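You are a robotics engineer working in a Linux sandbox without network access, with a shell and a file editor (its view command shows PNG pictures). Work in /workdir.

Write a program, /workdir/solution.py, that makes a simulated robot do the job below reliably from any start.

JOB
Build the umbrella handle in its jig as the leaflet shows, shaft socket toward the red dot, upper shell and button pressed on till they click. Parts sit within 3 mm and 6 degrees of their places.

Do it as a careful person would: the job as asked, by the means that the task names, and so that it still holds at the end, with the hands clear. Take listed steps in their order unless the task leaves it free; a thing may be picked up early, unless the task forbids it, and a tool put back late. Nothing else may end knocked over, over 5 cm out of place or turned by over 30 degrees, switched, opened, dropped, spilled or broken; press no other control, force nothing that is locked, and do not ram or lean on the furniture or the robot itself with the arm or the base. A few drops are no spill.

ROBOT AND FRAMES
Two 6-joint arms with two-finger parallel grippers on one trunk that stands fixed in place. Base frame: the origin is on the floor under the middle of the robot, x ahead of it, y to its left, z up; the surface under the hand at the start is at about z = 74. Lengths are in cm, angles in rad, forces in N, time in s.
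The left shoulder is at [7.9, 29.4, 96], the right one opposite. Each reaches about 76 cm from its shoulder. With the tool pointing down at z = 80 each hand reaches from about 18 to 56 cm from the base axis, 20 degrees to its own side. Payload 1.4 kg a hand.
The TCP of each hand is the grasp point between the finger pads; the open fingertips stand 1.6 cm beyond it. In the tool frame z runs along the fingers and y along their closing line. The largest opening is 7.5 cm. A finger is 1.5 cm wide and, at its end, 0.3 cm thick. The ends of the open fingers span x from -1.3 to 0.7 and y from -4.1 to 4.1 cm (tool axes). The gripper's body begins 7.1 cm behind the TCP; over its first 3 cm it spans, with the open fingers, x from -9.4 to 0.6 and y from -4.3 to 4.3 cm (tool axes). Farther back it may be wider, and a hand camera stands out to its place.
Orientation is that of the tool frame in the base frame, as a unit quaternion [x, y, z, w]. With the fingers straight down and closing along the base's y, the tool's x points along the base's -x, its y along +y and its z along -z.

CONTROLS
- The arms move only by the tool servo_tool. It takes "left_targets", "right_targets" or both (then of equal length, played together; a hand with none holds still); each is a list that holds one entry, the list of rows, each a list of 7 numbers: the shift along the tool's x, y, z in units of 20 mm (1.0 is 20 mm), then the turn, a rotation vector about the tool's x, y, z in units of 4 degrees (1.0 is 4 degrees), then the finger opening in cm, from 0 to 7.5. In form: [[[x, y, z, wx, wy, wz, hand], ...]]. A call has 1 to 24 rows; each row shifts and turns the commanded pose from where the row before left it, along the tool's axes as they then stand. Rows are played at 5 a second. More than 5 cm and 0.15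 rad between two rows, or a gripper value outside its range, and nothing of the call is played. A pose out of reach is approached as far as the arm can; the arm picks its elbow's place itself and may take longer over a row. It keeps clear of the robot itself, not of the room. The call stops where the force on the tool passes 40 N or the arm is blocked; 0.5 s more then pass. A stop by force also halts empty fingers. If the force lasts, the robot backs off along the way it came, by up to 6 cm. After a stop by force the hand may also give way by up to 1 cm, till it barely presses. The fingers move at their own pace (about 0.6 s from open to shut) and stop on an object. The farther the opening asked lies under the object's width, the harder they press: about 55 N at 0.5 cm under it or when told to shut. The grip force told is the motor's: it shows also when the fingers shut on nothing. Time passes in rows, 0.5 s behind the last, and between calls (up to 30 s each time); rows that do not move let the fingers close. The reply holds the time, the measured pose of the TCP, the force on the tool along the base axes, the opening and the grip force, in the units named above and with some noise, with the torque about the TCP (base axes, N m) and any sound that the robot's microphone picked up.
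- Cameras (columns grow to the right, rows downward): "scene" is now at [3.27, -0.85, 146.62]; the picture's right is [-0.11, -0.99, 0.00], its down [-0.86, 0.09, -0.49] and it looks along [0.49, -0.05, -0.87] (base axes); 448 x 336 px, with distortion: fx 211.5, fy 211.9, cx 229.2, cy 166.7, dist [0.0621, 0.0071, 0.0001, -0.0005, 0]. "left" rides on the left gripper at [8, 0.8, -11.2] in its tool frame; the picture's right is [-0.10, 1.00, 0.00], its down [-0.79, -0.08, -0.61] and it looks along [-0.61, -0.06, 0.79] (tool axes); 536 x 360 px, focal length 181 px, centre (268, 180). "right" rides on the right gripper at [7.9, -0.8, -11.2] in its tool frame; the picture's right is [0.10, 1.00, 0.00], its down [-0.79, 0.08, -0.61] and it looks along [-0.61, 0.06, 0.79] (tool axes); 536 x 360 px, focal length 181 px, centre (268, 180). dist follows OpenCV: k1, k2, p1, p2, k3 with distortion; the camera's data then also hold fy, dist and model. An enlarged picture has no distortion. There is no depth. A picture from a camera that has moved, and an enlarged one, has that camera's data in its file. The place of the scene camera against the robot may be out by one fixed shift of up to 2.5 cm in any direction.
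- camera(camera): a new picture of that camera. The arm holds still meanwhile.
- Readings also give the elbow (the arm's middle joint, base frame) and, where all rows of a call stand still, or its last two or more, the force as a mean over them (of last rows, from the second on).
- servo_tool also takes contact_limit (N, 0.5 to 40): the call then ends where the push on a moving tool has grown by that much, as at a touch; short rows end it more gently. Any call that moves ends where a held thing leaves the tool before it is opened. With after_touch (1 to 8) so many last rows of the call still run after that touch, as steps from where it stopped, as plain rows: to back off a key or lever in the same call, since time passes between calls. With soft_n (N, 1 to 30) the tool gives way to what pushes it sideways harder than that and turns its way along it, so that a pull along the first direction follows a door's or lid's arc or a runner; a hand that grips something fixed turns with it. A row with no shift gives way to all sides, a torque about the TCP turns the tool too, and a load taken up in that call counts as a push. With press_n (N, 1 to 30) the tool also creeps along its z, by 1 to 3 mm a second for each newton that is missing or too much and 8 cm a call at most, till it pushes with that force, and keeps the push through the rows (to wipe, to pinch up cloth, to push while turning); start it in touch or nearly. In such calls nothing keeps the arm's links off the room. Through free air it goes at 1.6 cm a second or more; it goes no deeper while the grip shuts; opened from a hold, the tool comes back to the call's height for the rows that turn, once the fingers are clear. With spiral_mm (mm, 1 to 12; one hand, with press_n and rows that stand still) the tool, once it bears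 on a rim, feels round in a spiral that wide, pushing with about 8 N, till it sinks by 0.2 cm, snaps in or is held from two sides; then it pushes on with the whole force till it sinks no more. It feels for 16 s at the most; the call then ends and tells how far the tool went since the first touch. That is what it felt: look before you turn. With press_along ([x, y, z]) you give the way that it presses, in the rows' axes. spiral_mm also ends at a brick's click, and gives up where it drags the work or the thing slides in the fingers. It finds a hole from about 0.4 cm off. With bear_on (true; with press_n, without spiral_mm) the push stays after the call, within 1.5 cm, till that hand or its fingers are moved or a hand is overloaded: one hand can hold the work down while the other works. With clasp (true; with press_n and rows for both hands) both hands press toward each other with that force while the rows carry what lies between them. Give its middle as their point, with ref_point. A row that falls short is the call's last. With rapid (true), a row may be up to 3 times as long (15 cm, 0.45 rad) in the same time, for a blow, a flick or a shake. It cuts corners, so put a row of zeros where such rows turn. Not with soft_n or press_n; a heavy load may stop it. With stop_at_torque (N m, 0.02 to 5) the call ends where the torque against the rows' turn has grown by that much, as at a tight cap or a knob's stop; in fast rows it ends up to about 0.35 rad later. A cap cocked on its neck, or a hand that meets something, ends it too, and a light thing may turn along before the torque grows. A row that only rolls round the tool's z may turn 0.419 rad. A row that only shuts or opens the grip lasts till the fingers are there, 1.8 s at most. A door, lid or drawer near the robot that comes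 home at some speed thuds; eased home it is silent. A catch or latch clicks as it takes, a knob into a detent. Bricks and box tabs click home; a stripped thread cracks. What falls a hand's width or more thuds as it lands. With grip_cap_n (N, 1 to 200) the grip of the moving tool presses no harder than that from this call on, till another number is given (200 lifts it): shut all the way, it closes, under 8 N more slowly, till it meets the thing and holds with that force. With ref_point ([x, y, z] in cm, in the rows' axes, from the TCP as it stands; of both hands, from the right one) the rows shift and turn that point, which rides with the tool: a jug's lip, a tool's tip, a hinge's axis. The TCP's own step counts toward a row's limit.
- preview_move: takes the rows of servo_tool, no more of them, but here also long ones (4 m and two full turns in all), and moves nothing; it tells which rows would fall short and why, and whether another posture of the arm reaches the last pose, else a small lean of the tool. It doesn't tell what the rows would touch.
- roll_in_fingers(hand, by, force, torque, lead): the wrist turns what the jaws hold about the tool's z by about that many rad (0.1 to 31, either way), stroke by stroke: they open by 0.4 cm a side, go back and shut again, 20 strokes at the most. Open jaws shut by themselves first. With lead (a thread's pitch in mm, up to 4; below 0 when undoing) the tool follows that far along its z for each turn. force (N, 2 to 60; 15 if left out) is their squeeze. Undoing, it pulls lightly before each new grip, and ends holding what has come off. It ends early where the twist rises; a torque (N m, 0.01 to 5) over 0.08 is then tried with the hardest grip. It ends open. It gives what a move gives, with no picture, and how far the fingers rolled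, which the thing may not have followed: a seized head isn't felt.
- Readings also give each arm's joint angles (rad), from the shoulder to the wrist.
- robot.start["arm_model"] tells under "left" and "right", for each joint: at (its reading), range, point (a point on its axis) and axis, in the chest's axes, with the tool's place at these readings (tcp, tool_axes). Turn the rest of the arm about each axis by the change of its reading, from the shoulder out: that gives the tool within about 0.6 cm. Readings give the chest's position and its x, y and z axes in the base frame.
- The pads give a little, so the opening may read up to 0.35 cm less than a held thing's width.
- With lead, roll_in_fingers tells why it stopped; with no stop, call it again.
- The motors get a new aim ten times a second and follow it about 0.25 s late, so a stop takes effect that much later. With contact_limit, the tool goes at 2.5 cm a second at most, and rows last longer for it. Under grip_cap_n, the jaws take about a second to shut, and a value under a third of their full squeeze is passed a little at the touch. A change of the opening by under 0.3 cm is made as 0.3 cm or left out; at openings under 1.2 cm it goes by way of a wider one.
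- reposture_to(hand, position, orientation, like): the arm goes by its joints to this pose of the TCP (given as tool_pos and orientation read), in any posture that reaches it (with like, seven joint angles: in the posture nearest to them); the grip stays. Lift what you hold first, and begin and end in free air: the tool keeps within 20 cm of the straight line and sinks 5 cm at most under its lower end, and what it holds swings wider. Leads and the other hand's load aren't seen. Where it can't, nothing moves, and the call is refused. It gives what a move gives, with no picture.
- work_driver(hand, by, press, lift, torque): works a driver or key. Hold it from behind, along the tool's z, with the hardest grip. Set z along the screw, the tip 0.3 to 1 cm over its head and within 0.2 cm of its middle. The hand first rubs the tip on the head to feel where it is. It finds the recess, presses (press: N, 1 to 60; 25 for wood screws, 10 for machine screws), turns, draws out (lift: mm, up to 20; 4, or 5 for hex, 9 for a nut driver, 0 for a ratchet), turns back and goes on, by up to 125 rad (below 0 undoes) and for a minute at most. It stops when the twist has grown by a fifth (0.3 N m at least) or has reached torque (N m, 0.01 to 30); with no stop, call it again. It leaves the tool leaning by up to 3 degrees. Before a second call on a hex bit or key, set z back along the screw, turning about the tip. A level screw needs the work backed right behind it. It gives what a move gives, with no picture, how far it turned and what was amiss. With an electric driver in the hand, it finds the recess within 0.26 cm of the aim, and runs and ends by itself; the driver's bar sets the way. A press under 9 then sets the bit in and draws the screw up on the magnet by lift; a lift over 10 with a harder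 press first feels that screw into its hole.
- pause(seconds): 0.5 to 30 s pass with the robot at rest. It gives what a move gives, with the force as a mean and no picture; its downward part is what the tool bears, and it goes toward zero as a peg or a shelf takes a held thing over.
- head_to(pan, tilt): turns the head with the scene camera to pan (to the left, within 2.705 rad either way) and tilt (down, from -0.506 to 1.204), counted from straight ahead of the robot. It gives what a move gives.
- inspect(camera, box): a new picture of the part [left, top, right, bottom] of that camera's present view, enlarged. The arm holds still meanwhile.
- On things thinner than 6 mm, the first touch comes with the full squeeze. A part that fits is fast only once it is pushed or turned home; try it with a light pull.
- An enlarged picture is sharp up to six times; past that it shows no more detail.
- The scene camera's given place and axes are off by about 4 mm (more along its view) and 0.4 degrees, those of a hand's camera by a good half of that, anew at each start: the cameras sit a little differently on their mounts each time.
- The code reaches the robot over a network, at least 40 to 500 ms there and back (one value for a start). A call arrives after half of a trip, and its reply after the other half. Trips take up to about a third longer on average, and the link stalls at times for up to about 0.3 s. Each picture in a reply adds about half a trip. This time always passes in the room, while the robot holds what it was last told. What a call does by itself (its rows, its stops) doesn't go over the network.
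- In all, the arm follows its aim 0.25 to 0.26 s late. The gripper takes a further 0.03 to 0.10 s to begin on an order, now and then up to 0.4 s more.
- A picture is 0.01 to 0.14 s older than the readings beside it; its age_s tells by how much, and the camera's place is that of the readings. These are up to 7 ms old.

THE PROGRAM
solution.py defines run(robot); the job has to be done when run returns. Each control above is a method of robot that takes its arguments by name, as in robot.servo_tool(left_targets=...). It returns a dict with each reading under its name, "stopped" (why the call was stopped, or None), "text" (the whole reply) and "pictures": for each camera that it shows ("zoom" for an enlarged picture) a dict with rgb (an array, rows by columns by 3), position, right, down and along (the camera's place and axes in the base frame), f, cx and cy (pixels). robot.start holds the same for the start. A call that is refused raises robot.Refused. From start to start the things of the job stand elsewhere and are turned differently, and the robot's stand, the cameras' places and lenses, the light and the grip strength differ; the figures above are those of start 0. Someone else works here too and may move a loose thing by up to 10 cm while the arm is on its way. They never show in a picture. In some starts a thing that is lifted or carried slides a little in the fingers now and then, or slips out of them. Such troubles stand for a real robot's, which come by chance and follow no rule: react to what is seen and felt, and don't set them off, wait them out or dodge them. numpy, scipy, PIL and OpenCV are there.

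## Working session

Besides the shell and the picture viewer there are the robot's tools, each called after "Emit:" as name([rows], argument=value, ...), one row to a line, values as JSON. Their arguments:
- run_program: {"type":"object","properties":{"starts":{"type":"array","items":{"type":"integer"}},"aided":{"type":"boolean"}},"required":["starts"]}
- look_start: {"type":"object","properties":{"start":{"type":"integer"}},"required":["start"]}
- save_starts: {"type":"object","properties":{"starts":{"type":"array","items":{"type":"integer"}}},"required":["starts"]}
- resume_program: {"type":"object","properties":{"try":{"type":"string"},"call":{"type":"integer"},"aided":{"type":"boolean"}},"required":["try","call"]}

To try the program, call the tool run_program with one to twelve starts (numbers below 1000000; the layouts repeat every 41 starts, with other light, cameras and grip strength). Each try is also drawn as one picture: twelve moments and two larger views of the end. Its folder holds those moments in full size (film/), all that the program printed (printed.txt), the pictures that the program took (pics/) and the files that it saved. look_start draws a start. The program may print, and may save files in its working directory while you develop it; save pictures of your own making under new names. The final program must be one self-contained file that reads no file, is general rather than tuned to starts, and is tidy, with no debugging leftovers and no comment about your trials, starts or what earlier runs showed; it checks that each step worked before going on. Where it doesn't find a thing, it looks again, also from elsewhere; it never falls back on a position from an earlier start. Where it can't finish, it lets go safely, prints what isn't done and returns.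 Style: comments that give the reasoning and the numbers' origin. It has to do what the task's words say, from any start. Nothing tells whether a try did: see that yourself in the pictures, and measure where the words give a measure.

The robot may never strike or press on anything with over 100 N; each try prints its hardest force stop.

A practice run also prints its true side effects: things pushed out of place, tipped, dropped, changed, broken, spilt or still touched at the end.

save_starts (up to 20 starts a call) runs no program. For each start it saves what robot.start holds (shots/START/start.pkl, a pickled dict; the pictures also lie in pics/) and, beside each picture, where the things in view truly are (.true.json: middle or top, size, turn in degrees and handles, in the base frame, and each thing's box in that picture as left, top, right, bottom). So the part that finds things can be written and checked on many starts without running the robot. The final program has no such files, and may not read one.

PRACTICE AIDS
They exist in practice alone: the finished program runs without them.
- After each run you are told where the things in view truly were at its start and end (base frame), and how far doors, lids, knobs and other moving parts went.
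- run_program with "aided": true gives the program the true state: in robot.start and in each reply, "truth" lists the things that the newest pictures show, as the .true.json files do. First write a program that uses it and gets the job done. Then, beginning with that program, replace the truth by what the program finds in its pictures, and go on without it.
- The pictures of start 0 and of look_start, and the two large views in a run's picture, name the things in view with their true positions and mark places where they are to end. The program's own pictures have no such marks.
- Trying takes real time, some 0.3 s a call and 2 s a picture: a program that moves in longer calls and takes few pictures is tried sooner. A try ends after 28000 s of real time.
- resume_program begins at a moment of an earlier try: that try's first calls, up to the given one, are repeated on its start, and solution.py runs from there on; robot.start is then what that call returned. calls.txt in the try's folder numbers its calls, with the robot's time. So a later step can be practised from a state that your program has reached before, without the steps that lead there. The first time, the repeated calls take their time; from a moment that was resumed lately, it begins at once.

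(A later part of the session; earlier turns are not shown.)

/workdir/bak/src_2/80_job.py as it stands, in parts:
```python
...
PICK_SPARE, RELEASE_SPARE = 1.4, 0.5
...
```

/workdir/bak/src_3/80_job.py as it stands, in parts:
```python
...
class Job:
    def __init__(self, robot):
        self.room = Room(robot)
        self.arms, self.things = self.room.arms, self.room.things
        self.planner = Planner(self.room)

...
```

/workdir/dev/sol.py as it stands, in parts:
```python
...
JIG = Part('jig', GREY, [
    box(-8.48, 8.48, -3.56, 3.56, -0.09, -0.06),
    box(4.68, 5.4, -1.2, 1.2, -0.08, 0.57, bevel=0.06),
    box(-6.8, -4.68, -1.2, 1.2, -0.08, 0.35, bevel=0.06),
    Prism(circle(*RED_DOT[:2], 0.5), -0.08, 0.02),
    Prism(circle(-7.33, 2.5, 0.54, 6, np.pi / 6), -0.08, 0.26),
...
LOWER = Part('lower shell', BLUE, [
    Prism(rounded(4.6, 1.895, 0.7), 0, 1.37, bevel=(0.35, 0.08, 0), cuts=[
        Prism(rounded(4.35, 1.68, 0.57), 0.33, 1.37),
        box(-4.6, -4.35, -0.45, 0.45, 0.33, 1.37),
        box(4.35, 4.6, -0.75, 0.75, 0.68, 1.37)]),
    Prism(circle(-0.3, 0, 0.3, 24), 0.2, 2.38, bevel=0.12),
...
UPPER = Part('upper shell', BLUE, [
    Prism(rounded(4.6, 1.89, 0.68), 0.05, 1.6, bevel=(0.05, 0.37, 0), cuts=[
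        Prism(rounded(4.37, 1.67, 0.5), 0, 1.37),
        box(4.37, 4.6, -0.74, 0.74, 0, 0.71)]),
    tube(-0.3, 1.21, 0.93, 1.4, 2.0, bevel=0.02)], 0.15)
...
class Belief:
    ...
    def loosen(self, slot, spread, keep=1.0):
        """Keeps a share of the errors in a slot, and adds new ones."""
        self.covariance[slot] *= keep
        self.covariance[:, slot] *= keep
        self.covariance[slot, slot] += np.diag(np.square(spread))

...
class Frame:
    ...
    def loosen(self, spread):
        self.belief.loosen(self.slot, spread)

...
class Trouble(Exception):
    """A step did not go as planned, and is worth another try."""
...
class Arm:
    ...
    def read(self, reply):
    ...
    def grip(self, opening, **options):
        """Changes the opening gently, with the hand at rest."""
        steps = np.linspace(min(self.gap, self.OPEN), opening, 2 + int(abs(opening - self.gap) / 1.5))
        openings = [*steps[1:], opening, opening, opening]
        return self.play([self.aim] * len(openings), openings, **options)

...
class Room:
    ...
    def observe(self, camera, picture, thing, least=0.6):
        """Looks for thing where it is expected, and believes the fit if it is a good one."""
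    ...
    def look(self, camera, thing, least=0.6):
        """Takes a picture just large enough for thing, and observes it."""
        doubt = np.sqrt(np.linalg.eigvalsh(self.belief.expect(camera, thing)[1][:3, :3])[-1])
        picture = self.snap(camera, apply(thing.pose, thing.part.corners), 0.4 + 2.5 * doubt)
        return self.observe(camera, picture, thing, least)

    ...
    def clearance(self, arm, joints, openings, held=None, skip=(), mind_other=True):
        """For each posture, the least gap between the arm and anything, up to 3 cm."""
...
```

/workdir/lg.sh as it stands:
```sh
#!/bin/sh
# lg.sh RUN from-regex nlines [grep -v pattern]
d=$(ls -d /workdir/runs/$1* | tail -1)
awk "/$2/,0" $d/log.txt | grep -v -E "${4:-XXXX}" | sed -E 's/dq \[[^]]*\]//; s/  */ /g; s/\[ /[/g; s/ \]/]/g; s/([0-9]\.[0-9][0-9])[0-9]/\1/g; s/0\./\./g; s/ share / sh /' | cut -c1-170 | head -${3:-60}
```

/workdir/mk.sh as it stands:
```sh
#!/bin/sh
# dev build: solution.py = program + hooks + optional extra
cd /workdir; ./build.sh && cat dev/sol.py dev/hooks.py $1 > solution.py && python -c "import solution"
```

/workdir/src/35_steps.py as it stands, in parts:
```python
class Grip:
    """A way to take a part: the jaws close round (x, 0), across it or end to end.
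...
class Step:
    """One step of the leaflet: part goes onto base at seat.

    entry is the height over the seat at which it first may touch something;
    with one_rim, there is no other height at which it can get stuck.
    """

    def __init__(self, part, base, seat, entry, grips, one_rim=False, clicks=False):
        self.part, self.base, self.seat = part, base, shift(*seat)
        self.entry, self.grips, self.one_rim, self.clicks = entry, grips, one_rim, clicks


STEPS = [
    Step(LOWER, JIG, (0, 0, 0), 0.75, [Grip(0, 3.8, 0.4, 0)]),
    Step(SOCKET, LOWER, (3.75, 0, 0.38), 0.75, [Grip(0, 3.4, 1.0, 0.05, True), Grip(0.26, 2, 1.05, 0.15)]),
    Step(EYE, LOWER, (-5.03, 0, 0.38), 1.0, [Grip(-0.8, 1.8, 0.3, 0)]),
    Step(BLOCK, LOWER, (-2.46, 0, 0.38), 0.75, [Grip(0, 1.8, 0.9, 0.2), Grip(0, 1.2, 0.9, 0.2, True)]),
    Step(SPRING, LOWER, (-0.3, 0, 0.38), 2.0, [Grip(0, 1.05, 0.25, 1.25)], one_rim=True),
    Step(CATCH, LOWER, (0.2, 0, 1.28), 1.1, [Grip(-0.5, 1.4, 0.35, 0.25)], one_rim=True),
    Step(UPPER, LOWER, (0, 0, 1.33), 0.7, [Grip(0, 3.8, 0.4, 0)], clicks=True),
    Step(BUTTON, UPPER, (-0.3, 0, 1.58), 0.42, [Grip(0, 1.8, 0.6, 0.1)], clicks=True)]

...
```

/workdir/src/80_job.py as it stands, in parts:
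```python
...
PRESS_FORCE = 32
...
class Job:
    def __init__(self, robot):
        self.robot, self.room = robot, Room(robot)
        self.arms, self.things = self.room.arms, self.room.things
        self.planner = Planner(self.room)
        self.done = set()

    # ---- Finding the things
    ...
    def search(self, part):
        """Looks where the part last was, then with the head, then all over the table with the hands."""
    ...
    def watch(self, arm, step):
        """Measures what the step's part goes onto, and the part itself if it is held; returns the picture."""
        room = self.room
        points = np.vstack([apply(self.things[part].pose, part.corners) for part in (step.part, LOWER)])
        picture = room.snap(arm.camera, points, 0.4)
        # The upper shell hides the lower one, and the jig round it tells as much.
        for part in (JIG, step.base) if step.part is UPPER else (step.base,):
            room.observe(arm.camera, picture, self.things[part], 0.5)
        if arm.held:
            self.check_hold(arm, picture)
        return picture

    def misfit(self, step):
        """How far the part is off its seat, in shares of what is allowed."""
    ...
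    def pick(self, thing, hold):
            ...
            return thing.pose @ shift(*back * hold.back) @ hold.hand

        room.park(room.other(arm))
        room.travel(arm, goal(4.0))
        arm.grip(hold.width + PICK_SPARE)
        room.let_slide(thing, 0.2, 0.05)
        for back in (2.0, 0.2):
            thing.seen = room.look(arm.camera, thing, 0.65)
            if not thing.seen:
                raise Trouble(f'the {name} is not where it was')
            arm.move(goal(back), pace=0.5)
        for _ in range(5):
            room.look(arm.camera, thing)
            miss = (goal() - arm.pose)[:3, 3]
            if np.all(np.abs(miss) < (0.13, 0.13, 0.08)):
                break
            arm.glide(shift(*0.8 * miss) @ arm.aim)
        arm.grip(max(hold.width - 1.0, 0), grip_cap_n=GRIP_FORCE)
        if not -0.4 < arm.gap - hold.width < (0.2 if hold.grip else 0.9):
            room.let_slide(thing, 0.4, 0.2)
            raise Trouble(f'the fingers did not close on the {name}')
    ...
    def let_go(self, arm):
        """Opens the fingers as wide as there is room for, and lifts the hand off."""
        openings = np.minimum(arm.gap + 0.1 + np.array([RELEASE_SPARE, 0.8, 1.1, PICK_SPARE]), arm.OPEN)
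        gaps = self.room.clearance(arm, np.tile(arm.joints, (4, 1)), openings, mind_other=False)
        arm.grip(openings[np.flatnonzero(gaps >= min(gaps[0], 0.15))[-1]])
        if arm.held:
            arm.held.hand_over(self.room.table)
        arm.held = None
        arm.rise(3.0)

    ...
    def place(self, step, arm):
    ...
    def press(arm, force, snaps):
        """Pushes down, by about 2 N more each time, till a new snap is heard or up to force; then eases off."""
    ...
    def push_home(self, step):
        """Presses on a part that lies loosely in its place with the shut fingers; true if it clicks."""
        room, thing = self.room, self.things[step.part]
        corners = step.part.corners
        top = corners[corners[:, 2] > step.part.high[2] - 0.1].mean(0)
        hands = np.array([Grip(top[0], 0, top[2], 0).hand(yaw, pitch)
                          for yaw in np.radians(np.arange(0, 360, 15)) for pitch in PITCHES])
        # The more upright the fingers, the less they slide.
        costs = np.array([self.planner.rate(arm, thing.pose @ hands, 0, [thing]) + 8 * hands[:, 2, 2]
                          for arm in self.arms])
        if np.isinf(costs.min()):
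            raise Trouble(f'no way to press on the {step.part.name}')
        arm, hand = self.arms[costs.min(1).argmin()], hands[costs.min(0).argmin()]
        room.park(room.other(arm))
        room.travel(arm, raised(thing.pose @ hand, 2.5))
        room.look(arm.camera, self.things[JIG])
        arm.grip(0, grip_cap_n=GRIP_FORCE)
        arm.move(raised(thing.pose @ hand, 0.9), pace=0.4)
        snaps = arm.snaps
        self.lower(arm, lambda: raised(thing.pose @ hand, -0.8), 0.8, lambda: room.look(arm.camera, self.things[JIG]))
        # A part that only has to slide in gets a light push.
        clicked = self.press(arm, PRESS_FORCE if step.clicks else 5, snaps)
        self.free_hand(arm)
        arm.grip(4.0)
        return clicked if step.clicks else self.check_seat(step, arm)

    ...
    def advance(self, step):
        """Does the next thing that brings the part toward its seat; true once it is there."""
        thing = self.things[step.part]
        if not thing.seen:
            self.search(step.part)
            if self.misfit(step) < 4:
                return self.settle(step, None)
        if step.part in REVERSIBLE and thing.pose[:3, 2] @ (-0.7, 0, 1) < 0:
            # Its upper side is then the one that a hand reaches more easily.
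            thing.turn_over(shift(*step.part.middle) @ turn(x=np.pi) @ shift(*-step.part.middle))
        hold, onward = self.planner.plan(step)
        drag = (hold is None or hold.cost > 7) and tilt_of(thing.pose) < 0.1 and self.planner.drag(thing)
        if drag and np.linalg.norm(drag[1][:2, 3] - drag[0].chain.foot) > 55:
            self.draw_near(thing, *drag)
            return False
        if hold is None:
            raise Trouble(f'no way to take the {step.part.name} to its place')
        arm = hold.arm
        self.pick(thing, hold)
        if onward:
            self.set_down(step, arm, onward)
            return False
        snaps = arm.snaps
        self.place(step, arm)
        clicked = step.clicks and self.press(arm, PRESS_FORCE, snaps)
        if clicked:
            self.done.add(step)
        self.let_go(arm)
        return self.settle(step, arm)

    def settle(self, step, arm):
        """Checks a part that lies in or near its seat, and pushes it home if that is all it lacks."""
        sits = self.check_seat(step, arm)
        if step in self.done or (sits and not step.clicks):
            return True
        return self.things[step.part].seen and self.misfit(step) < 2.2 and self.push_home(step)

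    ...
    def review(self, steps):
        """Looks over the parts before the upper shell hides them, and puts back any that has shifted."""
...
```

```bash
cd /workdir; cp -r src bak/src_4; python - <<'P'
import re
p='src/80_job.py'; s=open(p).read()
def rep(a,b):
    global s
    assert s.count(a)==1,(a,s.count(a)); s=s.replace(a,b)
rep('''        # The upper shell hides the lower one, and the jig round it tells as much.
        for part in (JIG, step.base) if step.part is UPPER else (step.base,):
            room.observe(arm.camera, picture, self.things[part], 0.5)
        if arm.held:
''','''        base = self.things[step.base]
        if step.part is UPPER:
            # It hides the lower shell, and the jig round them tells as much.
            room.observe(arm.camera, picture, self.things[JIG], 0.5)
            room.observe(arm.camera, picture, base, 0.5)
        elif not room.observe(arm.camera, picture, base, 0.5):
            base.loosen(np.repeat((0.15, 0.02), 3))
            if not room.look(arm.camera, base, 0.55):
                raise Trouble(f'the {step.base.name} does not show in its place')
        if arm.held:
''')
rep('''        openings = np.minimum(arm.gap + 0.1 + np.array([RELEASE_SPARE, 0.8, 1.1, PICK_SPARE]), arm.OPEN)
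        gaps = self.room.clearance(arm, np.tile(arm.joints, (4, 1)), openings, mind_other=False)
        arm.grip(openings[np.flatnonzero(gaps >= min(gaps[0], 0.15))[-1]])
''','''        openings = np.minimum(arm.gap + np.array([RELEASE_SPARE, 1.1, PICK_SPARE]), arm.OPEN)
        gaps = self.room.clearance(arm, np.tile(arm.joints, (3, 1)), openings, mind_other=False)
        arm.grip(openings[np.flatnonzero(gaps >= min(gaps[0], 0.15))[-1]])
        if arm.gap < arm.opening - 0.15:
            # The tips bear on the shell's walls from inside, and would lift it.
            arm.grip(arm.gap - 0.3)
''')
rep('''        clicked = step.clicks and self.press(arm, PRESS_FORCE, snaps)
        if clicked:
            self.done.add(step)
        self.let_go(arm)
        return self.settle(step, arm)
''','''        if step.clicks and self.press(arm, step.clicks, snaps):
            self.done.add(step)
        self.let_go(arm)
        if not self.settle(step, arm):
            raise Trouble(f'the {step.part.name} does not sit')
        return True
''')
rep('''        if not thing.seen:
            self.search(step.part)
            if self.misfit(step) < 4:
                return self.settle(step, None)
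''','''        lost = not thing.seen
        if lost:
            self.search(step.part)
        if self.shaken and step.base is LOWER and not (step.part is UPPER and self.misfit(step) < 8):
            self.review(STEPS[:1])
        self.shaken = False
        if lost and self.misfit(step) < 4:
            return self.settle(step, None)
''')
rep('''        self.done = set()
''','''        # shaken: a hand has been at the jig since the shell was last found in its place.
        self.done, self.shaken = set(), False
''')
rep('''        snaps = arm.snaps
        self.place(step, arm)
''','''        snaps, self.shaken = arm.snaps, True
        self.place(step, arm)
''')
rep('''            raise Trouble(f'the {step.part.name} does not sit')
        return True
''','''            raise Trouble(f'the {step.part.name} does not sit')
        self.shaken = False
        return True
''')
rep("self.robot, self.room = robot, Room(robot)","self.room = Room(robot)")
open(p,'w').write(s)
p='src/35_steps.py'; s=open(p).read()
rep("Grip(0.26, 2, 1.05, 0.15)","Grip(0.26, 2, 1.05, 0.25)")
rep("[Grip(0, 1.8, 0.9, 0.2), Grip(0, 1.2, 0.9, 0.2, True)]","[Grip(0, 1.8, 0.9, 0.3), Grip(0, 1.2, 0.9, 0.3, True)]")
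rep("[Grip(0, 3.8, 0.4, 0)], clicks=True)","[Grip(0, 3.8, 0.4, 0)], clicks=24)")
rep("[Grip(0, 1.8, 0.6, 0.1)], clicks=True)","[Grip(0, 1.8, 0.6, 0.1)], clicks=14)")
rep("one_rim=False, clicks=False","one_rim=False, clicks=0")
rep("""    with one_rim, there is no other height at which it can get stuck.
""","""    with one_rim, there is no other height at which it can get stuck. A part
    that clicks is first pressed on while held, with up to that many newtons.
""")
open(p,'w').write(s)
P
./mk.sh
```

```text
2226 lines
```

Emit:
run_program(starts=[0,1,2,3,4,5,7,8])

```text
start 0: the program ran to its end; ended at 657 s after 447 calls; force stops 0; side effects: none; picture: runs/027_start0/film.png
truly, at the start (base frame, cm): blue lower shell middle [39.1, 14.7, 75.2], turned -83.0 degrees; cream shaft socket middle [57.9, -17.4, 75.0], turned -81.0 degrees; steel spring middle [32.9, 13.7, 74.4], turned 82.0 degrees; white catch middle [40.3, 4.7, 74.5], turned 95.0 degrees; yellow lock block middle [41.3, -6.4, 74.8], turned -122.0 degrees; black strap eye middle [48.1, -6.3, 74.5], turned 150.0 degrees; blue upper shell middle [38.1, -15.7, 75.0], turned 112.0 degrees; red button middle [31.6, 1.4, 74.6], turned -105.0 degrees; small brown carton left bottom flap middle [39.0, -51.5, 74.9], turned to 0.0 degrees (shut 90.0, open 0.0); blue parts box middle [38.0, -31.0, 76.0], turned -86.0 degrees; small brown carton front bottom flap middle [38.6, -55.0, 74.2], turned to 0.0 degrees (shut 90.0, open 0.0); small brown carton left wall middle [48.0, -51.5, 74.9], turned to 2.0 degrees (shut 90.0, open 0.0); yellow parts box middle [48.0, -31.0, 76.0], turned -93.0 degrees; small brown carton back bottom flap middle [38.6, -72.0, 75.2], turned to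 0.0 degrees (shut 90.0, open 0.0); small brown carton left top flap middle [57.0, -51.5, 74.9], turned to 0.0 degrees (shut 90.0, open 0.0); small brown carton front top flap middle [57.4, -55.0, 74.2], turned to 0.0 degrees (shut 90.0, open 0.0)
truly, at the end (base frame, cm): blue lower shell middle [54.0, 6.5, 76.2], turned -90.0 degrees; cream shaft socket middle [54.0, 2.9, 76.4], turned -90.0 degrees; steel spring middle [54.0, 6.9, 75.8], turned 58.0 degrees; white catch middle [54.0, 6.3, 76.8], turned -90.0 degrees; yellow lock block middle [54.1, 9.0, 76.2], turned -90.0 degrees; black strap eye middle [54.0, 11.6, 75.9], turned -89.0 degrees; blue upper shell middle [38.1, -15.7, 75.0], turned 112.0 degrees; red button middle [31.6, 1.4, 74.6], turned -105.0 degrees; small brown carton left bottom flap middle [39.0, -51.5, 74.9], turned to 0.0 degrees (shut 90.0, open 0.0); small brown carton front bottom flap middle [38.6, -55.0, 74.2], turned to 0.0 degrees (shut 90.0, open 0.0); blue parts box middle [38.0, -31.0, 76.0], turned -86.0 degrees; small brown carton back bottom flap middle [38.6, -72.0, 75.2], turned to 0.0 degrees (shut 90.0, open 0.0); small brown carton left wall middle [48.0, -51.5, 74.9], turned to 2.0 degrees (shut 90.0, open 0.0)
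truly, parts that move: small brown carton left bottom flap turns from 90 (shut) to 0 (open) degrees: 0 at the start, 0 to 0 on the way, 0 at the end; small brown carton front bottom flap turns from 90 (shut) to 0 (open) degrees: 0 at the start, 0 to 0 on the way, 0 at the end; small brown carton left wall turns from 90 (shut) to 0 (open) degrees: 2 at the start, 2 to 2 on the way, 2 at the end; small brown carton back bottom flap turns from 90 (shut) to 0 (open) degrees: 0 at the start, 0 to 0 on the way, 0 at the end; small brown carton left top flap turns from 90 (shut) to 0 (open) degrees: 0 at the start, 0 to 0 on the way, 0 at the end; small brown carton front top flap turns from 90 (shut) to 0 (open) degrees: 0 at the start, 0 to 0 on the way, 0 at the end; small brown carton back wall turns from 90 (shut) to 0 (open) degrees: 178 at the start, 178 to 178 on the way, 178 at the end
lock block: the lock block does not show in the fingers
upper shell: no way to take the upper shell to its place
upper shell: no way to take the upper shell to its place
upper shell: no way to take the upper shell to its place
upper shell: no way to take the upper shell to its place
upper shell: no way to take the upper shell to its place
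upper shell: no way to take the upper shell to its place
upper shell: no way to take the upper shell to its place
upper shell: no way to take the upper shell to its place
upper shell: no way to take the upper shell to its place
upper shell: no way to take the upper shell to its place
Giving up: the upper shell would not go into its place
Not in place: upper shell, button
calls 447 clock 657 real 972 cpu 90

start 1: the program ran to its end; ended at 112 s after 42 calls; force stops 0; side effects: none; picture: runs/027_start1/film.png
truly, at the start (base frame, cm): blue lower shell middle [39.1, -4.7, 75.2], turned 174.0 degrees; cream shaft socket middle [38.0, 8.9, 75.0], turned 22.0 degrees; white catch middle [44.3, -17.9, 74.5], turned 17.0 degrees; yellow lock block middle [52.4, -12.6, 74.8], turned -56.0 degrees; black strap eye middle [31.4, 6.6, 74.5], turned 139.0 degrees; blue upper shell middle [54.1, -21.6, 75.0], turned 130.0 degrees; red button middle [66.2, -19.0, 74.6], turned 34.0 degrees; blue parts box middle [66.5, -33.9, 76.0], turned -41.0 degrees; leaflet middle [66.4, 12.4, 87.3], turned -43.0 degrees; yellow parts box middle [73.5, -26.9, 76.0], turned -48.0 degrees
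truly, at the end (base frame, cm): blue lower shell middle [39.1, -4.7, 75.2], turned 174.0 degrees; cream shaft socket middle [38.0, 8.9, 75.0], turned 22.0 degrees; white catch middle [44.3, -17.9, 74.5], turned 17.0 degrees; yellow lock block middle [52.4, -12.6, 74.8], turned -56.0 degrees; black strap eye middle [31.4, 6.6, 74.5], turned 139.0 degrees; blue upper shell middle [54.1, -21.6, 75.0], turned 130.0 degrees
lower shell: no way to take the lower shell to its place
lower shell: no way to take the lower shell to its place
lower shell: no way to take the lower shell to its place
lower shell: no way to take the lower shell to its place
lower shell: no way to take the lower shell to its place
lower shell: no way to take the lower shell to its place
lower shell: no way to take the lower shell to its place
lower shell: no way to take the lower shell to its place
lower shell: no way to take the lower shell to its place
lower shell: no way to take the lower shell to its place
Giving up: the lower shell would not go into its place
Not in place: lower shell, shaft socket, strap eye, lock block, spring, catch, upper shell, button
calls 42 clock 112 real 159 cpu 28

start 2: the program ran to its end; ended at 1762 s after 884 calls; force stops 0; side effects: none; picture: runs/027_start2/film.png
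truly, at the start (base frame, cm): blue lower shell middle [33.1, 6.6, 75.2], turned 48.0 degrees; cream shaft socket middle [42.5, -4.3, 75.0], turned -16.0 degrees; white catch middle [42.3, 3.4, 74.5], turned 40.0 degrees; yellow lock block middle [50.2, -10.7, 74.8], turned -32.0 degrees; black strap eye middle [40.4, 13.1, 74.5], turned 140.0 degrees; blue upper shell middle [58.4, -23.3, 75.0], turned 138.0 degrees; red button middle [54.2, -8.1, 74.6], turned 32.0 degrees; leaflet middle [71.8, 15.7, 87.3], turned -46.0 degrees
truly, at the end (base frame, cm): blue lower shell middle [51.2, 3.9, 76.2], turned -45.0 degrees; cream shaft socket middle [53.9, 1.2, 76.4], turned -45.0 degrees; white catch middle [50.6, 15.5, 74.5], turned 0.0 degrees; yellow lock block middle [49.4, 5.6, 76.2], turned -44.0 degrees; black strap eye middle [47.6, 7.5, 75.9], turned -45.0 degrees; blue upper shell middle [58.4, -23.3, 75.0], turned 138.0 degrees; red button middle [54.2, -8.1, 74.6], turned 32.0 degrees
truly, parts that move: small brown carton left bottom flap turns from 90 (shut) to 0 (open) degrees: 0 at the start, 0 to 0 on the way, 0 at the end; small brown carton front bottom flap turns from 90 (shut) to 0 (open) degrees: 0 at the start, 0 to 0 on the way, 0 at the end; small brown carton left wall turns from 90 (shut) to 0 (open) degrees: 2 at the start, 2 to 2 on the way, 2 at the end
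catch: the catch does not show in the fingers
catch: the catch does not show in the fingers
catch: the catch does not show in the fingers
catch: the catch does not show in the fingers
catch: the catch does not show in the fingers
catch: the catch does not show in the fingers
catch: the catch does not show in the fingers
catch: the catch does not show in the fingers
catch: the catch does not show in the fingers
catch: the catch does not show in the fingers
Giving up: the catch would not go into its place
Not in place: catch, upper shell, button
calls 884 clock 1762 real 2148 cpu 134

start 3: the program ran to its end; ended at 167 s after 71 calls; force stops 0; side effects: uh low is still touched; picture: runs/027_start3/film.png
truly, at the start (base frame, cm): blue lower shell middle [33.1, 6.1, 75.2], turned 151.0 degrees; cream shaft socket middle [46.1, -0.8, 75.0], turned -135.0 degrees; white catch middle [47.2, -12.8, 74.5], turned 72.0 degrees; yellow lock block middle [35.5, 23.0, 74.8], turned 150.0 degrees; black strap eye middle [44.9, 24.3, 74.5], turned 150.0 degrees; blue upper shell middle [52.5, -7.5, 75.0], turned -88.0 degrees; red button middle [64.6, -2.4, 74.6], turned 125.0 degrees; leaflet middle [65.3, 22.7, 87.3], turned -47.0 degrees
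truly, at the end (base frame, cm): blue lower shell middle [33.2, 5.9, 82.6], turned 151.0 degrees; cream shaft socket middle [46.1, -0.8, 75.0], turned -135.0 degrees; steel spring middle [42.3, 3.0, 74.4], turned -144.0 degrees; white catch middle [47.2, -12.8, 74.5], turned 72.0 degrees; yellow lock block middle [35.5, 23.0, 74.8], turned 150.0 degrees; black strap eye middle [44.9, 24.3, 74.5], turned 150.0 degrees; blue upper shell middle [52.5, -7.5, 75.0], turned -88.0 degrees; leaflet middle [65.3, 22.7, 87.3], turned -47.0 degrees
truly, parts that move: small brown carton left bottom flap turns from 90 (shut) to 0 (open) degrees: 0 at the start, 0 to 0 on the way, 0 at the end; small brown carton front bottom flap turns from 90 (shut) to 0 (open) degrees: 0 at the start, 0 to 0 on the way, 0 at the end; small brown carton left wall turns from 90 (shut) to 0 (open) degrees: 2 at the start, 2 to 2 on the way, 2 at the end
lower shell: no place to set the lower shell down
lower shell: no place to set the lower shell down
lower shell: no place to set the lower shell down
lower shell: no place to set the lower shell down
lower shell: no place to set the lower shell down
lower shell: no place to set the lower shell down
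lower shell: no place to set the lower shell down
lower shell: no place to set the lower shell down
lower shell: no place to set the lower shell down
lower shell: no place to set the lower shell down
Giving up: the lower shell would not go into its place
Giving up: no place to set the lower shell down
Not in place: lower shell, shaft socket, strap eye, lock block, spring, catch, upper shell, button
calls 71 clock 166 real 233 cpu 26

start 4: the program ran to its end; ended at 1234 s after 796 calls; force stops 0; side effects: none; picture: runs/027_start4/film.png
truly, at the start (base frame, cm): blue lower shell middle [42.7, 8.5, 75.2], turned 90.0 degrees; cream shaft socket middle [46.9, -10.6, 75.0], turned 147.0 degrees; white catch middle [58.4, -14.0, 74.5], turned -139.0 degrees; yellow lock block middle [46.2, -16.8, 74.8], turned -122.0 degrees; black strap eye middle [47.4, -28.2, 74.5], turned 48.0 degrees; blue upper shell middle [39.3, -2.7, 75.0], turned -62.0 degrees; red button middle [40.1, -17.3, 74.6], turned 120.0 degrees; leaflet middle [65.0, 9.7, 87.3], turned -47.0 degrees
truly, at the end (base frame, cm): blue lower shell middle [51.3, -3.2, 76.2], turned -45.0 degrees; cream shaft socket middle [53.9, -5.8, 76.4], turned -45.0 degrees; yellow lock block middle [49.5, -1.4, 76.2], turned -45.0 degrees; black strap eye middle [47.7, 0.4, 75.9], turned -44.0 degrees; blue upper shell middle [51.3, -3.2, 77.4], turned -45.0 degrees; red button middle [51.1, -2.9, 78.6], turned 129.0 degrees
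truly, parts that move: small brown carton left bottom flap turns from 90 (shut) to 0 (open) degrees: 0 at the start, 0 to 0 on the way, 0 at the end; small brown carton left top flap turns from 90 (shut) to 0 (open) degrees: 0 at the start, 0 to 0 on the way, 0 at the end; small brown carton left wall turns from 90 (shut) to 0 (open) degrees: 2 at the start, 2 to 2 on the way, 2 at the end; small brown carton front bottom flap turns from 90 (shut) to 0 (open) degrees: 0 at the start, 0 to 0 on the way, 0 at the end; small brown carton front top flap turns from 90 (shut) to 0 (open) degrees: 0 at the start, 0 to 0 on the way, 0 at the end
spring: the spring is not where it was
The handle is built.
calls 796 clock 1234 real 1634 cpu 132

start 5: the program ran to its end; ended at 1349 s after 835 calls; force stops 0; side effects: none; picture: runs/027_start5/film.png
truly, at the start (base frame, cm): blue lower shell middle [27.2, 8.5, 75.2], turned 47.0 degrees; cream shaft socket middle [42.8, 22.5, 75.0], turned 38.0 degrees; white catch middle [37.3, -6.2, 74.5], turned -54.0 degrees; yellow lock block middle [64.5, 0.9, 74.8], turned 29.0 degrees; black strap eye middle [38.2, 2.3, 74.5], turned -40.0 degrees; blue upper shell middle [51.4, -7.7, 75.0], turned 103.0 degrees; red button middle [29.0, 18.2, 74.6], turned 170.0 degrees; blue parts box middle [62.9, -30.4, 76.0], turned -41.0 degrees; yellow parts box middle [70.0, -23.3, 76.0], turned -48.0 degrees; leaflet middle [67.7, 20.1, 87.3], turned -44.0 degrees
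truly, at the end (base frame, cm): blue lower shell middle [47.8, 7.4, 76.2], turned -45.0 degrees; cream shaft socket middle [50.4, 4.8, 76.4], turned -45.0 degrees; white catch middle [51.1, 14.7, 74.5], turned -2.0 degrees; yellow lock block middle [46.1, 9.2, 76.2], turned 136.0 degrees; black strap eye middle [44.3, 11.0, 75.9], turned -46.0 degrees; blue upper shell middle [51.4, -7.7, 75.0], turned 103.0 degrees; red button middle [29.0, 18.2, 74.6], turned 170.0 degrees; light switch rocker middle [52.0, 52.0, 124.3], turned to 7.0 degrees (shut -7.0, open 7.0)
truly, parts that move: light switch rocker turns from -7 (shut) to 7 (open) degrees: 7 at the start, 7 to 7 on the way, 7 at the end; small brown carton left bottom flap turns from 90 (shut) to 0 (open) degrees: 0 at the start, 0 to 0 on the way, 0 at the end; small brown carton front bottom flap turns from 90 (shut) to 0 (open) degrees: 0 at the start, 0 to 0 on the way, 0 at the end; small brown carton left wall turns from 90 (shut) to 0 (open) degrees: 2 at the start, 2 to 2 on the way, 2 at the end; small brown carton left top flap turns from 90 (shut) to 0 (open) degrees: 0 at the start, 0 to 0 on the way, 0 at the end
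strap eye: the lower shell does not show in its place
lock block: the lock block is not where it was
catch: the catch does not show in the fingers
catch: the catch does not show in the fingers
catch: the catch does not show in the fingers
catch: the catch does not show in the fingers
catch: the catch does not show in the fingers
catch: the catch does not show in the fingers
catch: the catch does not show in the fingers
catch: the catch does not show in the fingers
catch: the catch does not show in the fingers
catch: the catch does not show in the fingers
Giving up: the catch would not go into its place
Not in place: catch, upper shell, button
calls 835 clock 1349 real 1730 cpu 131

start 7: the program ran to its end; ended at 151 s after 53 calls; force stops 0; side effects: none; picture: runs/027_start7/film.png
truly, at the start (base frame, cm): blue lower shell middle [25.3, 19.4, 75.2], turned 138.0 degrees; cream shaft socket middle [34.3, 12.0, 75.0], turned 7.0 degrees; white catch middle [32.9, 20.6, 74.5], turned 26.0 degrees; yellow lock block middle [20.1, 17.3, 74.8], turned 148.0 degrees; black strap eye middle [54.4, 2.7, 74.5], turned 85.0 degrees; blue upper shell middle [49.3, -3.7, 75.0], turned 130.0 degrees; red button middle [36.9, 4.9, 74.6], turned 2.0 degrees; leaflet middle [58.5, 32.5, 87.3], turned -47.0 degrees; light switch rocker middle [48.5, 62.6, 124.3], turned to 7.0 degrees (shut -7.0, open 7.0); blue parts box middle [59.4, -19.8, 76.0], turned -41.0 degrees
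truly, at the end (base frame, cm): blue lower shell middle [25.3, 19.4, 75.2], turned 138.0 degrees; cream shaft socket middle [34.3, 12.0, 75.0], turned 7.0 degrees; steel spring middle [44.1, 26.7, 74.4], turned 169.0 degrees; white catch middle [32.9, 20.6, 74.5], turned 26.0 degrees; yellow lock block middle [20.1, 17.3, 74.8], turned 148.0 degrees; black strap eye middle [54.4, 2.7, 74.5], turned 85.0 degrees; blue upper shell middle [49.3, -3.7, 75.0], turned 130.0 degrees; red button middle [36.9, 4.9, 74.6], turned 2.0 degrees; light switch rocker middle [48.5, 62.6, 124.3], turned to 7.0 degrees (shut -7.0, open 7.0)
truly, parts that move: light switch rocker turns from -7 (shut) to 7 (open) degrees: 7 at the start, 7 to 7 on the way, 7 at the end; small brown carton left bottom flap turns from 90 (shut) to 0 (open) degrees: 0 at the start, 0 to 0 on the way, 0 at the end; small brown carton front bottom flap turns from 90 (shut) to 0 (open) degrees: 0 at the start, 0 to 0 on the way, 0 at the end; small brown carton left wall turns from 90 (shut) to 0 (open) degrees: 2 at the start, 2 to 2 on the way, 2 at the end; small brown carton left top flap turns from 90 (shut) to 0 (open) degrees: 0 at the start, 0 to 0 on the way, 0 at the end
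lower shell: no way to take the lower shell to its place
lower shell: no way to take the lower shell to its place
lower shell: no way to take the lower shell to its place
lower shell: no way to take the lower shell to its place
lower shell: no way to take the lower shell to its place
lower shell: no way to take the lower shell to its place
lower shell: no way to take the lower shell to its place
lower shell: no way to take the lower shell to its place
lower shell: no way to take the lower shell to its place
lower shell: no way to take the lower shell to its place
Giving up: the lower shell would not go into its place
Not in place: lower shell, shaft socket, strap eye, lock block, spring, catch, upper shell, button
calls 53 clock 151 real 204 cpu 31

start 8: the program ran to its end; ended at 1478 s after 911 calls; force stops 0; side effects: none; picture: runs/027_start8/film.png
truly, at the start (base frame, cm): blue lower shell middle [36.1, 19.0, 75.2], turned 8.0 degrees; cream shaft socket middle [50.6, -11.0, 75.0], turned 64.0 degrees; white catch middle [39.1, 4.0, 74.5], turned 87.0 degrees; yellow lock block middle [29.1, 6.9, 74.8], turned 170.0 degrees; black strap eye middle [42.2, 25.3, 74.5], turned -45.0 degrees; blue upper shell middle [59.9, -8.9, 75.0], turned 156.0 degrees; red button middle [52.1, 18.5, 74.6], turned -6.0 degrees; blue parts box middle [66.5, -26.9, 76.0], turned -41.0 degrees; leaflet middle [68.8, 21.9, 87.3], turned -40.0 degrees
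truly, at the end (base frame, cm): blue lower shell middle [51.3, 10.9, 76.2], turned -45.0 degrees; cream shaft socket middle [54.0, 8.3, 76.4], turned -45.0 degrees; white catch middle [46.3, 4.0, 74.5], turned -140.0 degrees; yellow lock block middle [49.6, 12.7, 76.2], turned 135.0 degrees; black strap eye middle [47.7, 14.5, 75.9], turned -45.0 degrees; blue upper shell middle [59.9, -8.9, 75.0], turned 156.0 degrees; red button middle [52.1, 18.5, 74.6], turned -6.0 degrees
truly, parts that move: small brown carton left bottom flap turns from 90 (shut) to 0 (open) degrees: 0 at the start, 0 to 0 on the way, 0 at the end
catch: the catch does not show in the fingers
catch: the catch does not show in the fingers
catch: the catch does not show in the fingers
catch: the catch does not show in the fingers
catch: the catch does not show in the fingers
catch: the catch does not show in the fingers
catch: the catch does not show in the fingers
catch: the catch does not show in the fingers
catch: the catch does not show in the fingers
catch: the catch does not show in the fingers
Giving up: the catch would not go into its place
Not in place: catch, upper shell, button
calls 911 clock 1478 real 1953 cpu 138
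```

```bash
cd /workdir; for s in 2 5 8; do ./lg.sh 027_start$s 'CHECKPOINT 5' 22 ' gl |travel|watch' | cut -c1-150; done
```

```text
[335 646.9] CHECKPOINT 5 335
[335 646.9] >> install catch
[335 646.9] >> plan catch
[335 646.9] >> pick catch left w1.4 grip pitch 15 cost .0
[339 661.6] #177 left catch ok sup .97 col .82 sh 1.00 chi .5 d 19 off [.07 .04 -.02] [.1 -.2 1.4] 
[341 664.9] #178 left catch ok sup .95 col .83 sh 1.00 chi .5 d 17 off [.01 -.00 .02] [. -.2 .1] 
[343 667.9] #179 left catch ok sup .94 col .78 sh 1.00 chi .8 d 16 off [-.04 .00 -.02] [. -.1 .] 
[345 67.3] #180 left catch ok sup .91 col .75 sh 1.00 chi .3 d 16 off [-.00 -.01 .00] [-. -.1 .] 
[347 672.8] #181 left catch ok sup .84 col .87 sh 1.00 chi .7 d 16 off [.05 .01 .00] [. -.1 .1] 
[349 675.2] #182 left catch ok sup .91 col .87 sh 1.00 chi .2 d 16 off [.00 -.00 -.] [-. -.1 .] 
[351 677.7] #183 left catch ok sup .90 col .78 sh 1.00 chi .1 d 16 off [-.00 -.00 .00] [. -.1 .] 
[353 682.4] servo_tool left {'grip_cap_n': 40} [] pos [41.62, 2.56, 75.92] F [.41, -.35, -.29] gap 1.34 33.1
[356 685.6] #184 left catch ok sup .95 col .73 sh .74 chi .2 d 16 off [-.00 -.00 .01] [.3 -.9 .1] 
[356 685.6] >> place catch left
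[360 70.8] #185 left catch ok sup .97 col .34 sh .74 chi .4 d 16 off [-.00 -.00 -.01] [.2 .5 .1] 
[361 70.8] #186 left jig ok sup .90 col .81 sh .70 chi .1 d 18 off [-.00 .05 .00] [.1 -. .] 
[362 70.8] #187 left lower shell ok sup .92 col .84 sh .63 chi 2.5 d 18 off [-.07 -.00 -.01] [. . -.1] 
[362 70.8] #188 left catch ok sup .95 col .32 sh .74 chi .1 d 16 off [.00 -. -.00] [.1 . .1] 
[364 705.3] #189 left lower shell ok sup .87 col .79 sh .60 chi .2 d 18 off [-.00 .03 -.00] [. . .] 
[364 705.3] #190 left catch ok sup .97 col .21 sh .74 chi .2 d 16 off [-.00 -.00 .00] [. -.2 -.1] 
[366 707.8] #191 left lower shell ok sup .87 col .76 sh .53 chi .4 d 18 off [.00 .01 .03] [-. -. .1] 
[366 707.8] #192 left catch BAD sup .97 col .18 sh .74 chi .1 d 16 off [-.00 .00 -.] [. .1 .1] 
[344 546.6] CHECKPOINT 5 344
[344 546.6] >> install catch
[344 546.6] >> plan catch
[344 546.6] >> pick catch left w1.4 grip pitch 5 cost .1
[352 577.9] #180 left catch ok sup .91 col .64 sh 1.00 chi .7 d 19 off [.12 -.18 .06] [.1 -.2 -.3] 
[354 58.2] #181 left catch ok sup .88 col .54 sh 1.00 chi .6 d 17 off [.01 -.05 .00] [. -.1 .1] 
[356 582.4] #182 left catch BAD sup .94 col .18 sh 1.00 chi .6 d 16 off [.01 .04 -.02] [. -. .2] 
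[358 584.1] #183 left catch BAD sup .94 col .11 sh 1.00 chi .5 d 16 off [.00 .00 -.01] [. -.1 .2] 
[360 585.7] #184 left catch BAD sup .93 col .13 sh 1.00 chi .4 d 16 off [.00 -.00 .00] [.1 -. .2] 
[361 587.9] servo_tool left {'grip_cap_n': 40} [] pos [36.29, -7.42, 76.0] F [.2, -.16, .21] gap 1.33 34.3
[364 59.6] #185 left catch BAD sup .96 col .12 sh .73 chi .9 d 16 off [.08 .00 -.02] [.7 -1.2 -.] 
[365 59.6] #186 left catch BAD sup .96 col .11 sh .73 chi .6 d 16 off [.11 .00 -.06] [1.2 -1.5 .1] 
[366 59.6] #187 left catch BAD sup .94 col .13 sh .73 chi .2 d 16 off [.12 .00 -.07] [1.3 -1.6 .2] 
[366 59.6] << TROUBLE in pick the catch does not show in the fingers
[366 59.6] >> recover catch
[369 596.6] >> set_down catch left
[372 603.5] #188 left catch ok sup .93 col .76 sh .73 chi .1 d 16 off [.08 -.00 -.01] [-. -1.8 .1] 
[382 617.4] << lower .0
[382 617.4] >> let_go left
[386 622.0] #189 left catch ok sup .96 col .84 sh 1.00 chi .3 d 17 off [-.02 -.00 -.04] [.2 -.1 -.] 
[386 622.0] >> plan catch
[386 622.0] >> pick catch left w1.4 grip pitch 5 cost .1
[388 619.5] CHECKPOINT 5 388
[388 619.5] >> install catch
[388 619.5] >> plan catch
[388 619.5] >> pick catch left w1.4 grip pitch 15 cost .0
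[392 633.7] #236 left catch ok sup .94 col .54 sh 1.00 chi .8 d 18 off [-.23 .00 .10] [-.1 .2 -.6] 
[394 636.2] #237 left catch ok sup .94 col .41 sh 1.00 chi .7 d 16 off [-.06 .04 -.01] [.1 .1 -.1] 
[396 638.7] #238 left catch ok sup .93 col .23 sh 1.00 chi .5 d 15 off [-.05 -.01 -.00] [. .1 -.1] 
[398 64.5] #239 left catch BAD sup .88 col .19 sh 1.00 chi .2 d 15 off [.00 .00 .01] [. . .] 
[400 642.4] #240 left catch BAD sup .92 col .18 sh 1.00 chi .2 d 15 off [.02 -.02 .] [. . .] 
[401 645.0] servo_tool left {'grip_cap_n': 40} [] pos [39.05, 3.64, 75.84] F [.58, -.23, .24] gap 1.34 38.7
[404 647.8] #241 left catch BAD sup .87 col .11 sh .82 chi .5 d 15 off [-.06 .01 .01] [.5 .7 -.2] 
[405 647.8] #242 left catch BAD sup .88 col .11 sh .82 chi .2 d 15 off [-.08 .01 .00] [.6 .9 -.2] 
[406 647.8] #243 left catch BAD sup .90 col .10 sh .81 chi .1 d 15 off [-.11 .01 -.02] [.4 1.3 -.2] 
[406 647.8] << TROUBLE in pick the catch does not show in the fingers
[406 647.8] >> recover catch
[408 652.6] >> set_down catch left
[410 656.7] #244 left catch ok sup .93 col .23 sh .81 chi .1 d 15 off [-.12 .01 -.03] [.5 1.6 -.1] 
[420 671.0] << lower .27
[420 671.0] >> let_go left
[424 676.5] #245 left catch ok sup .84 col .49 sh 1.00 chi .3 d 16 off [.08 .13 .02] [. . .4] 
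[424 676.5] >> plan catch
[424 676.5] >> pick catch left w1.4 grip pitch 10 cost .0
```

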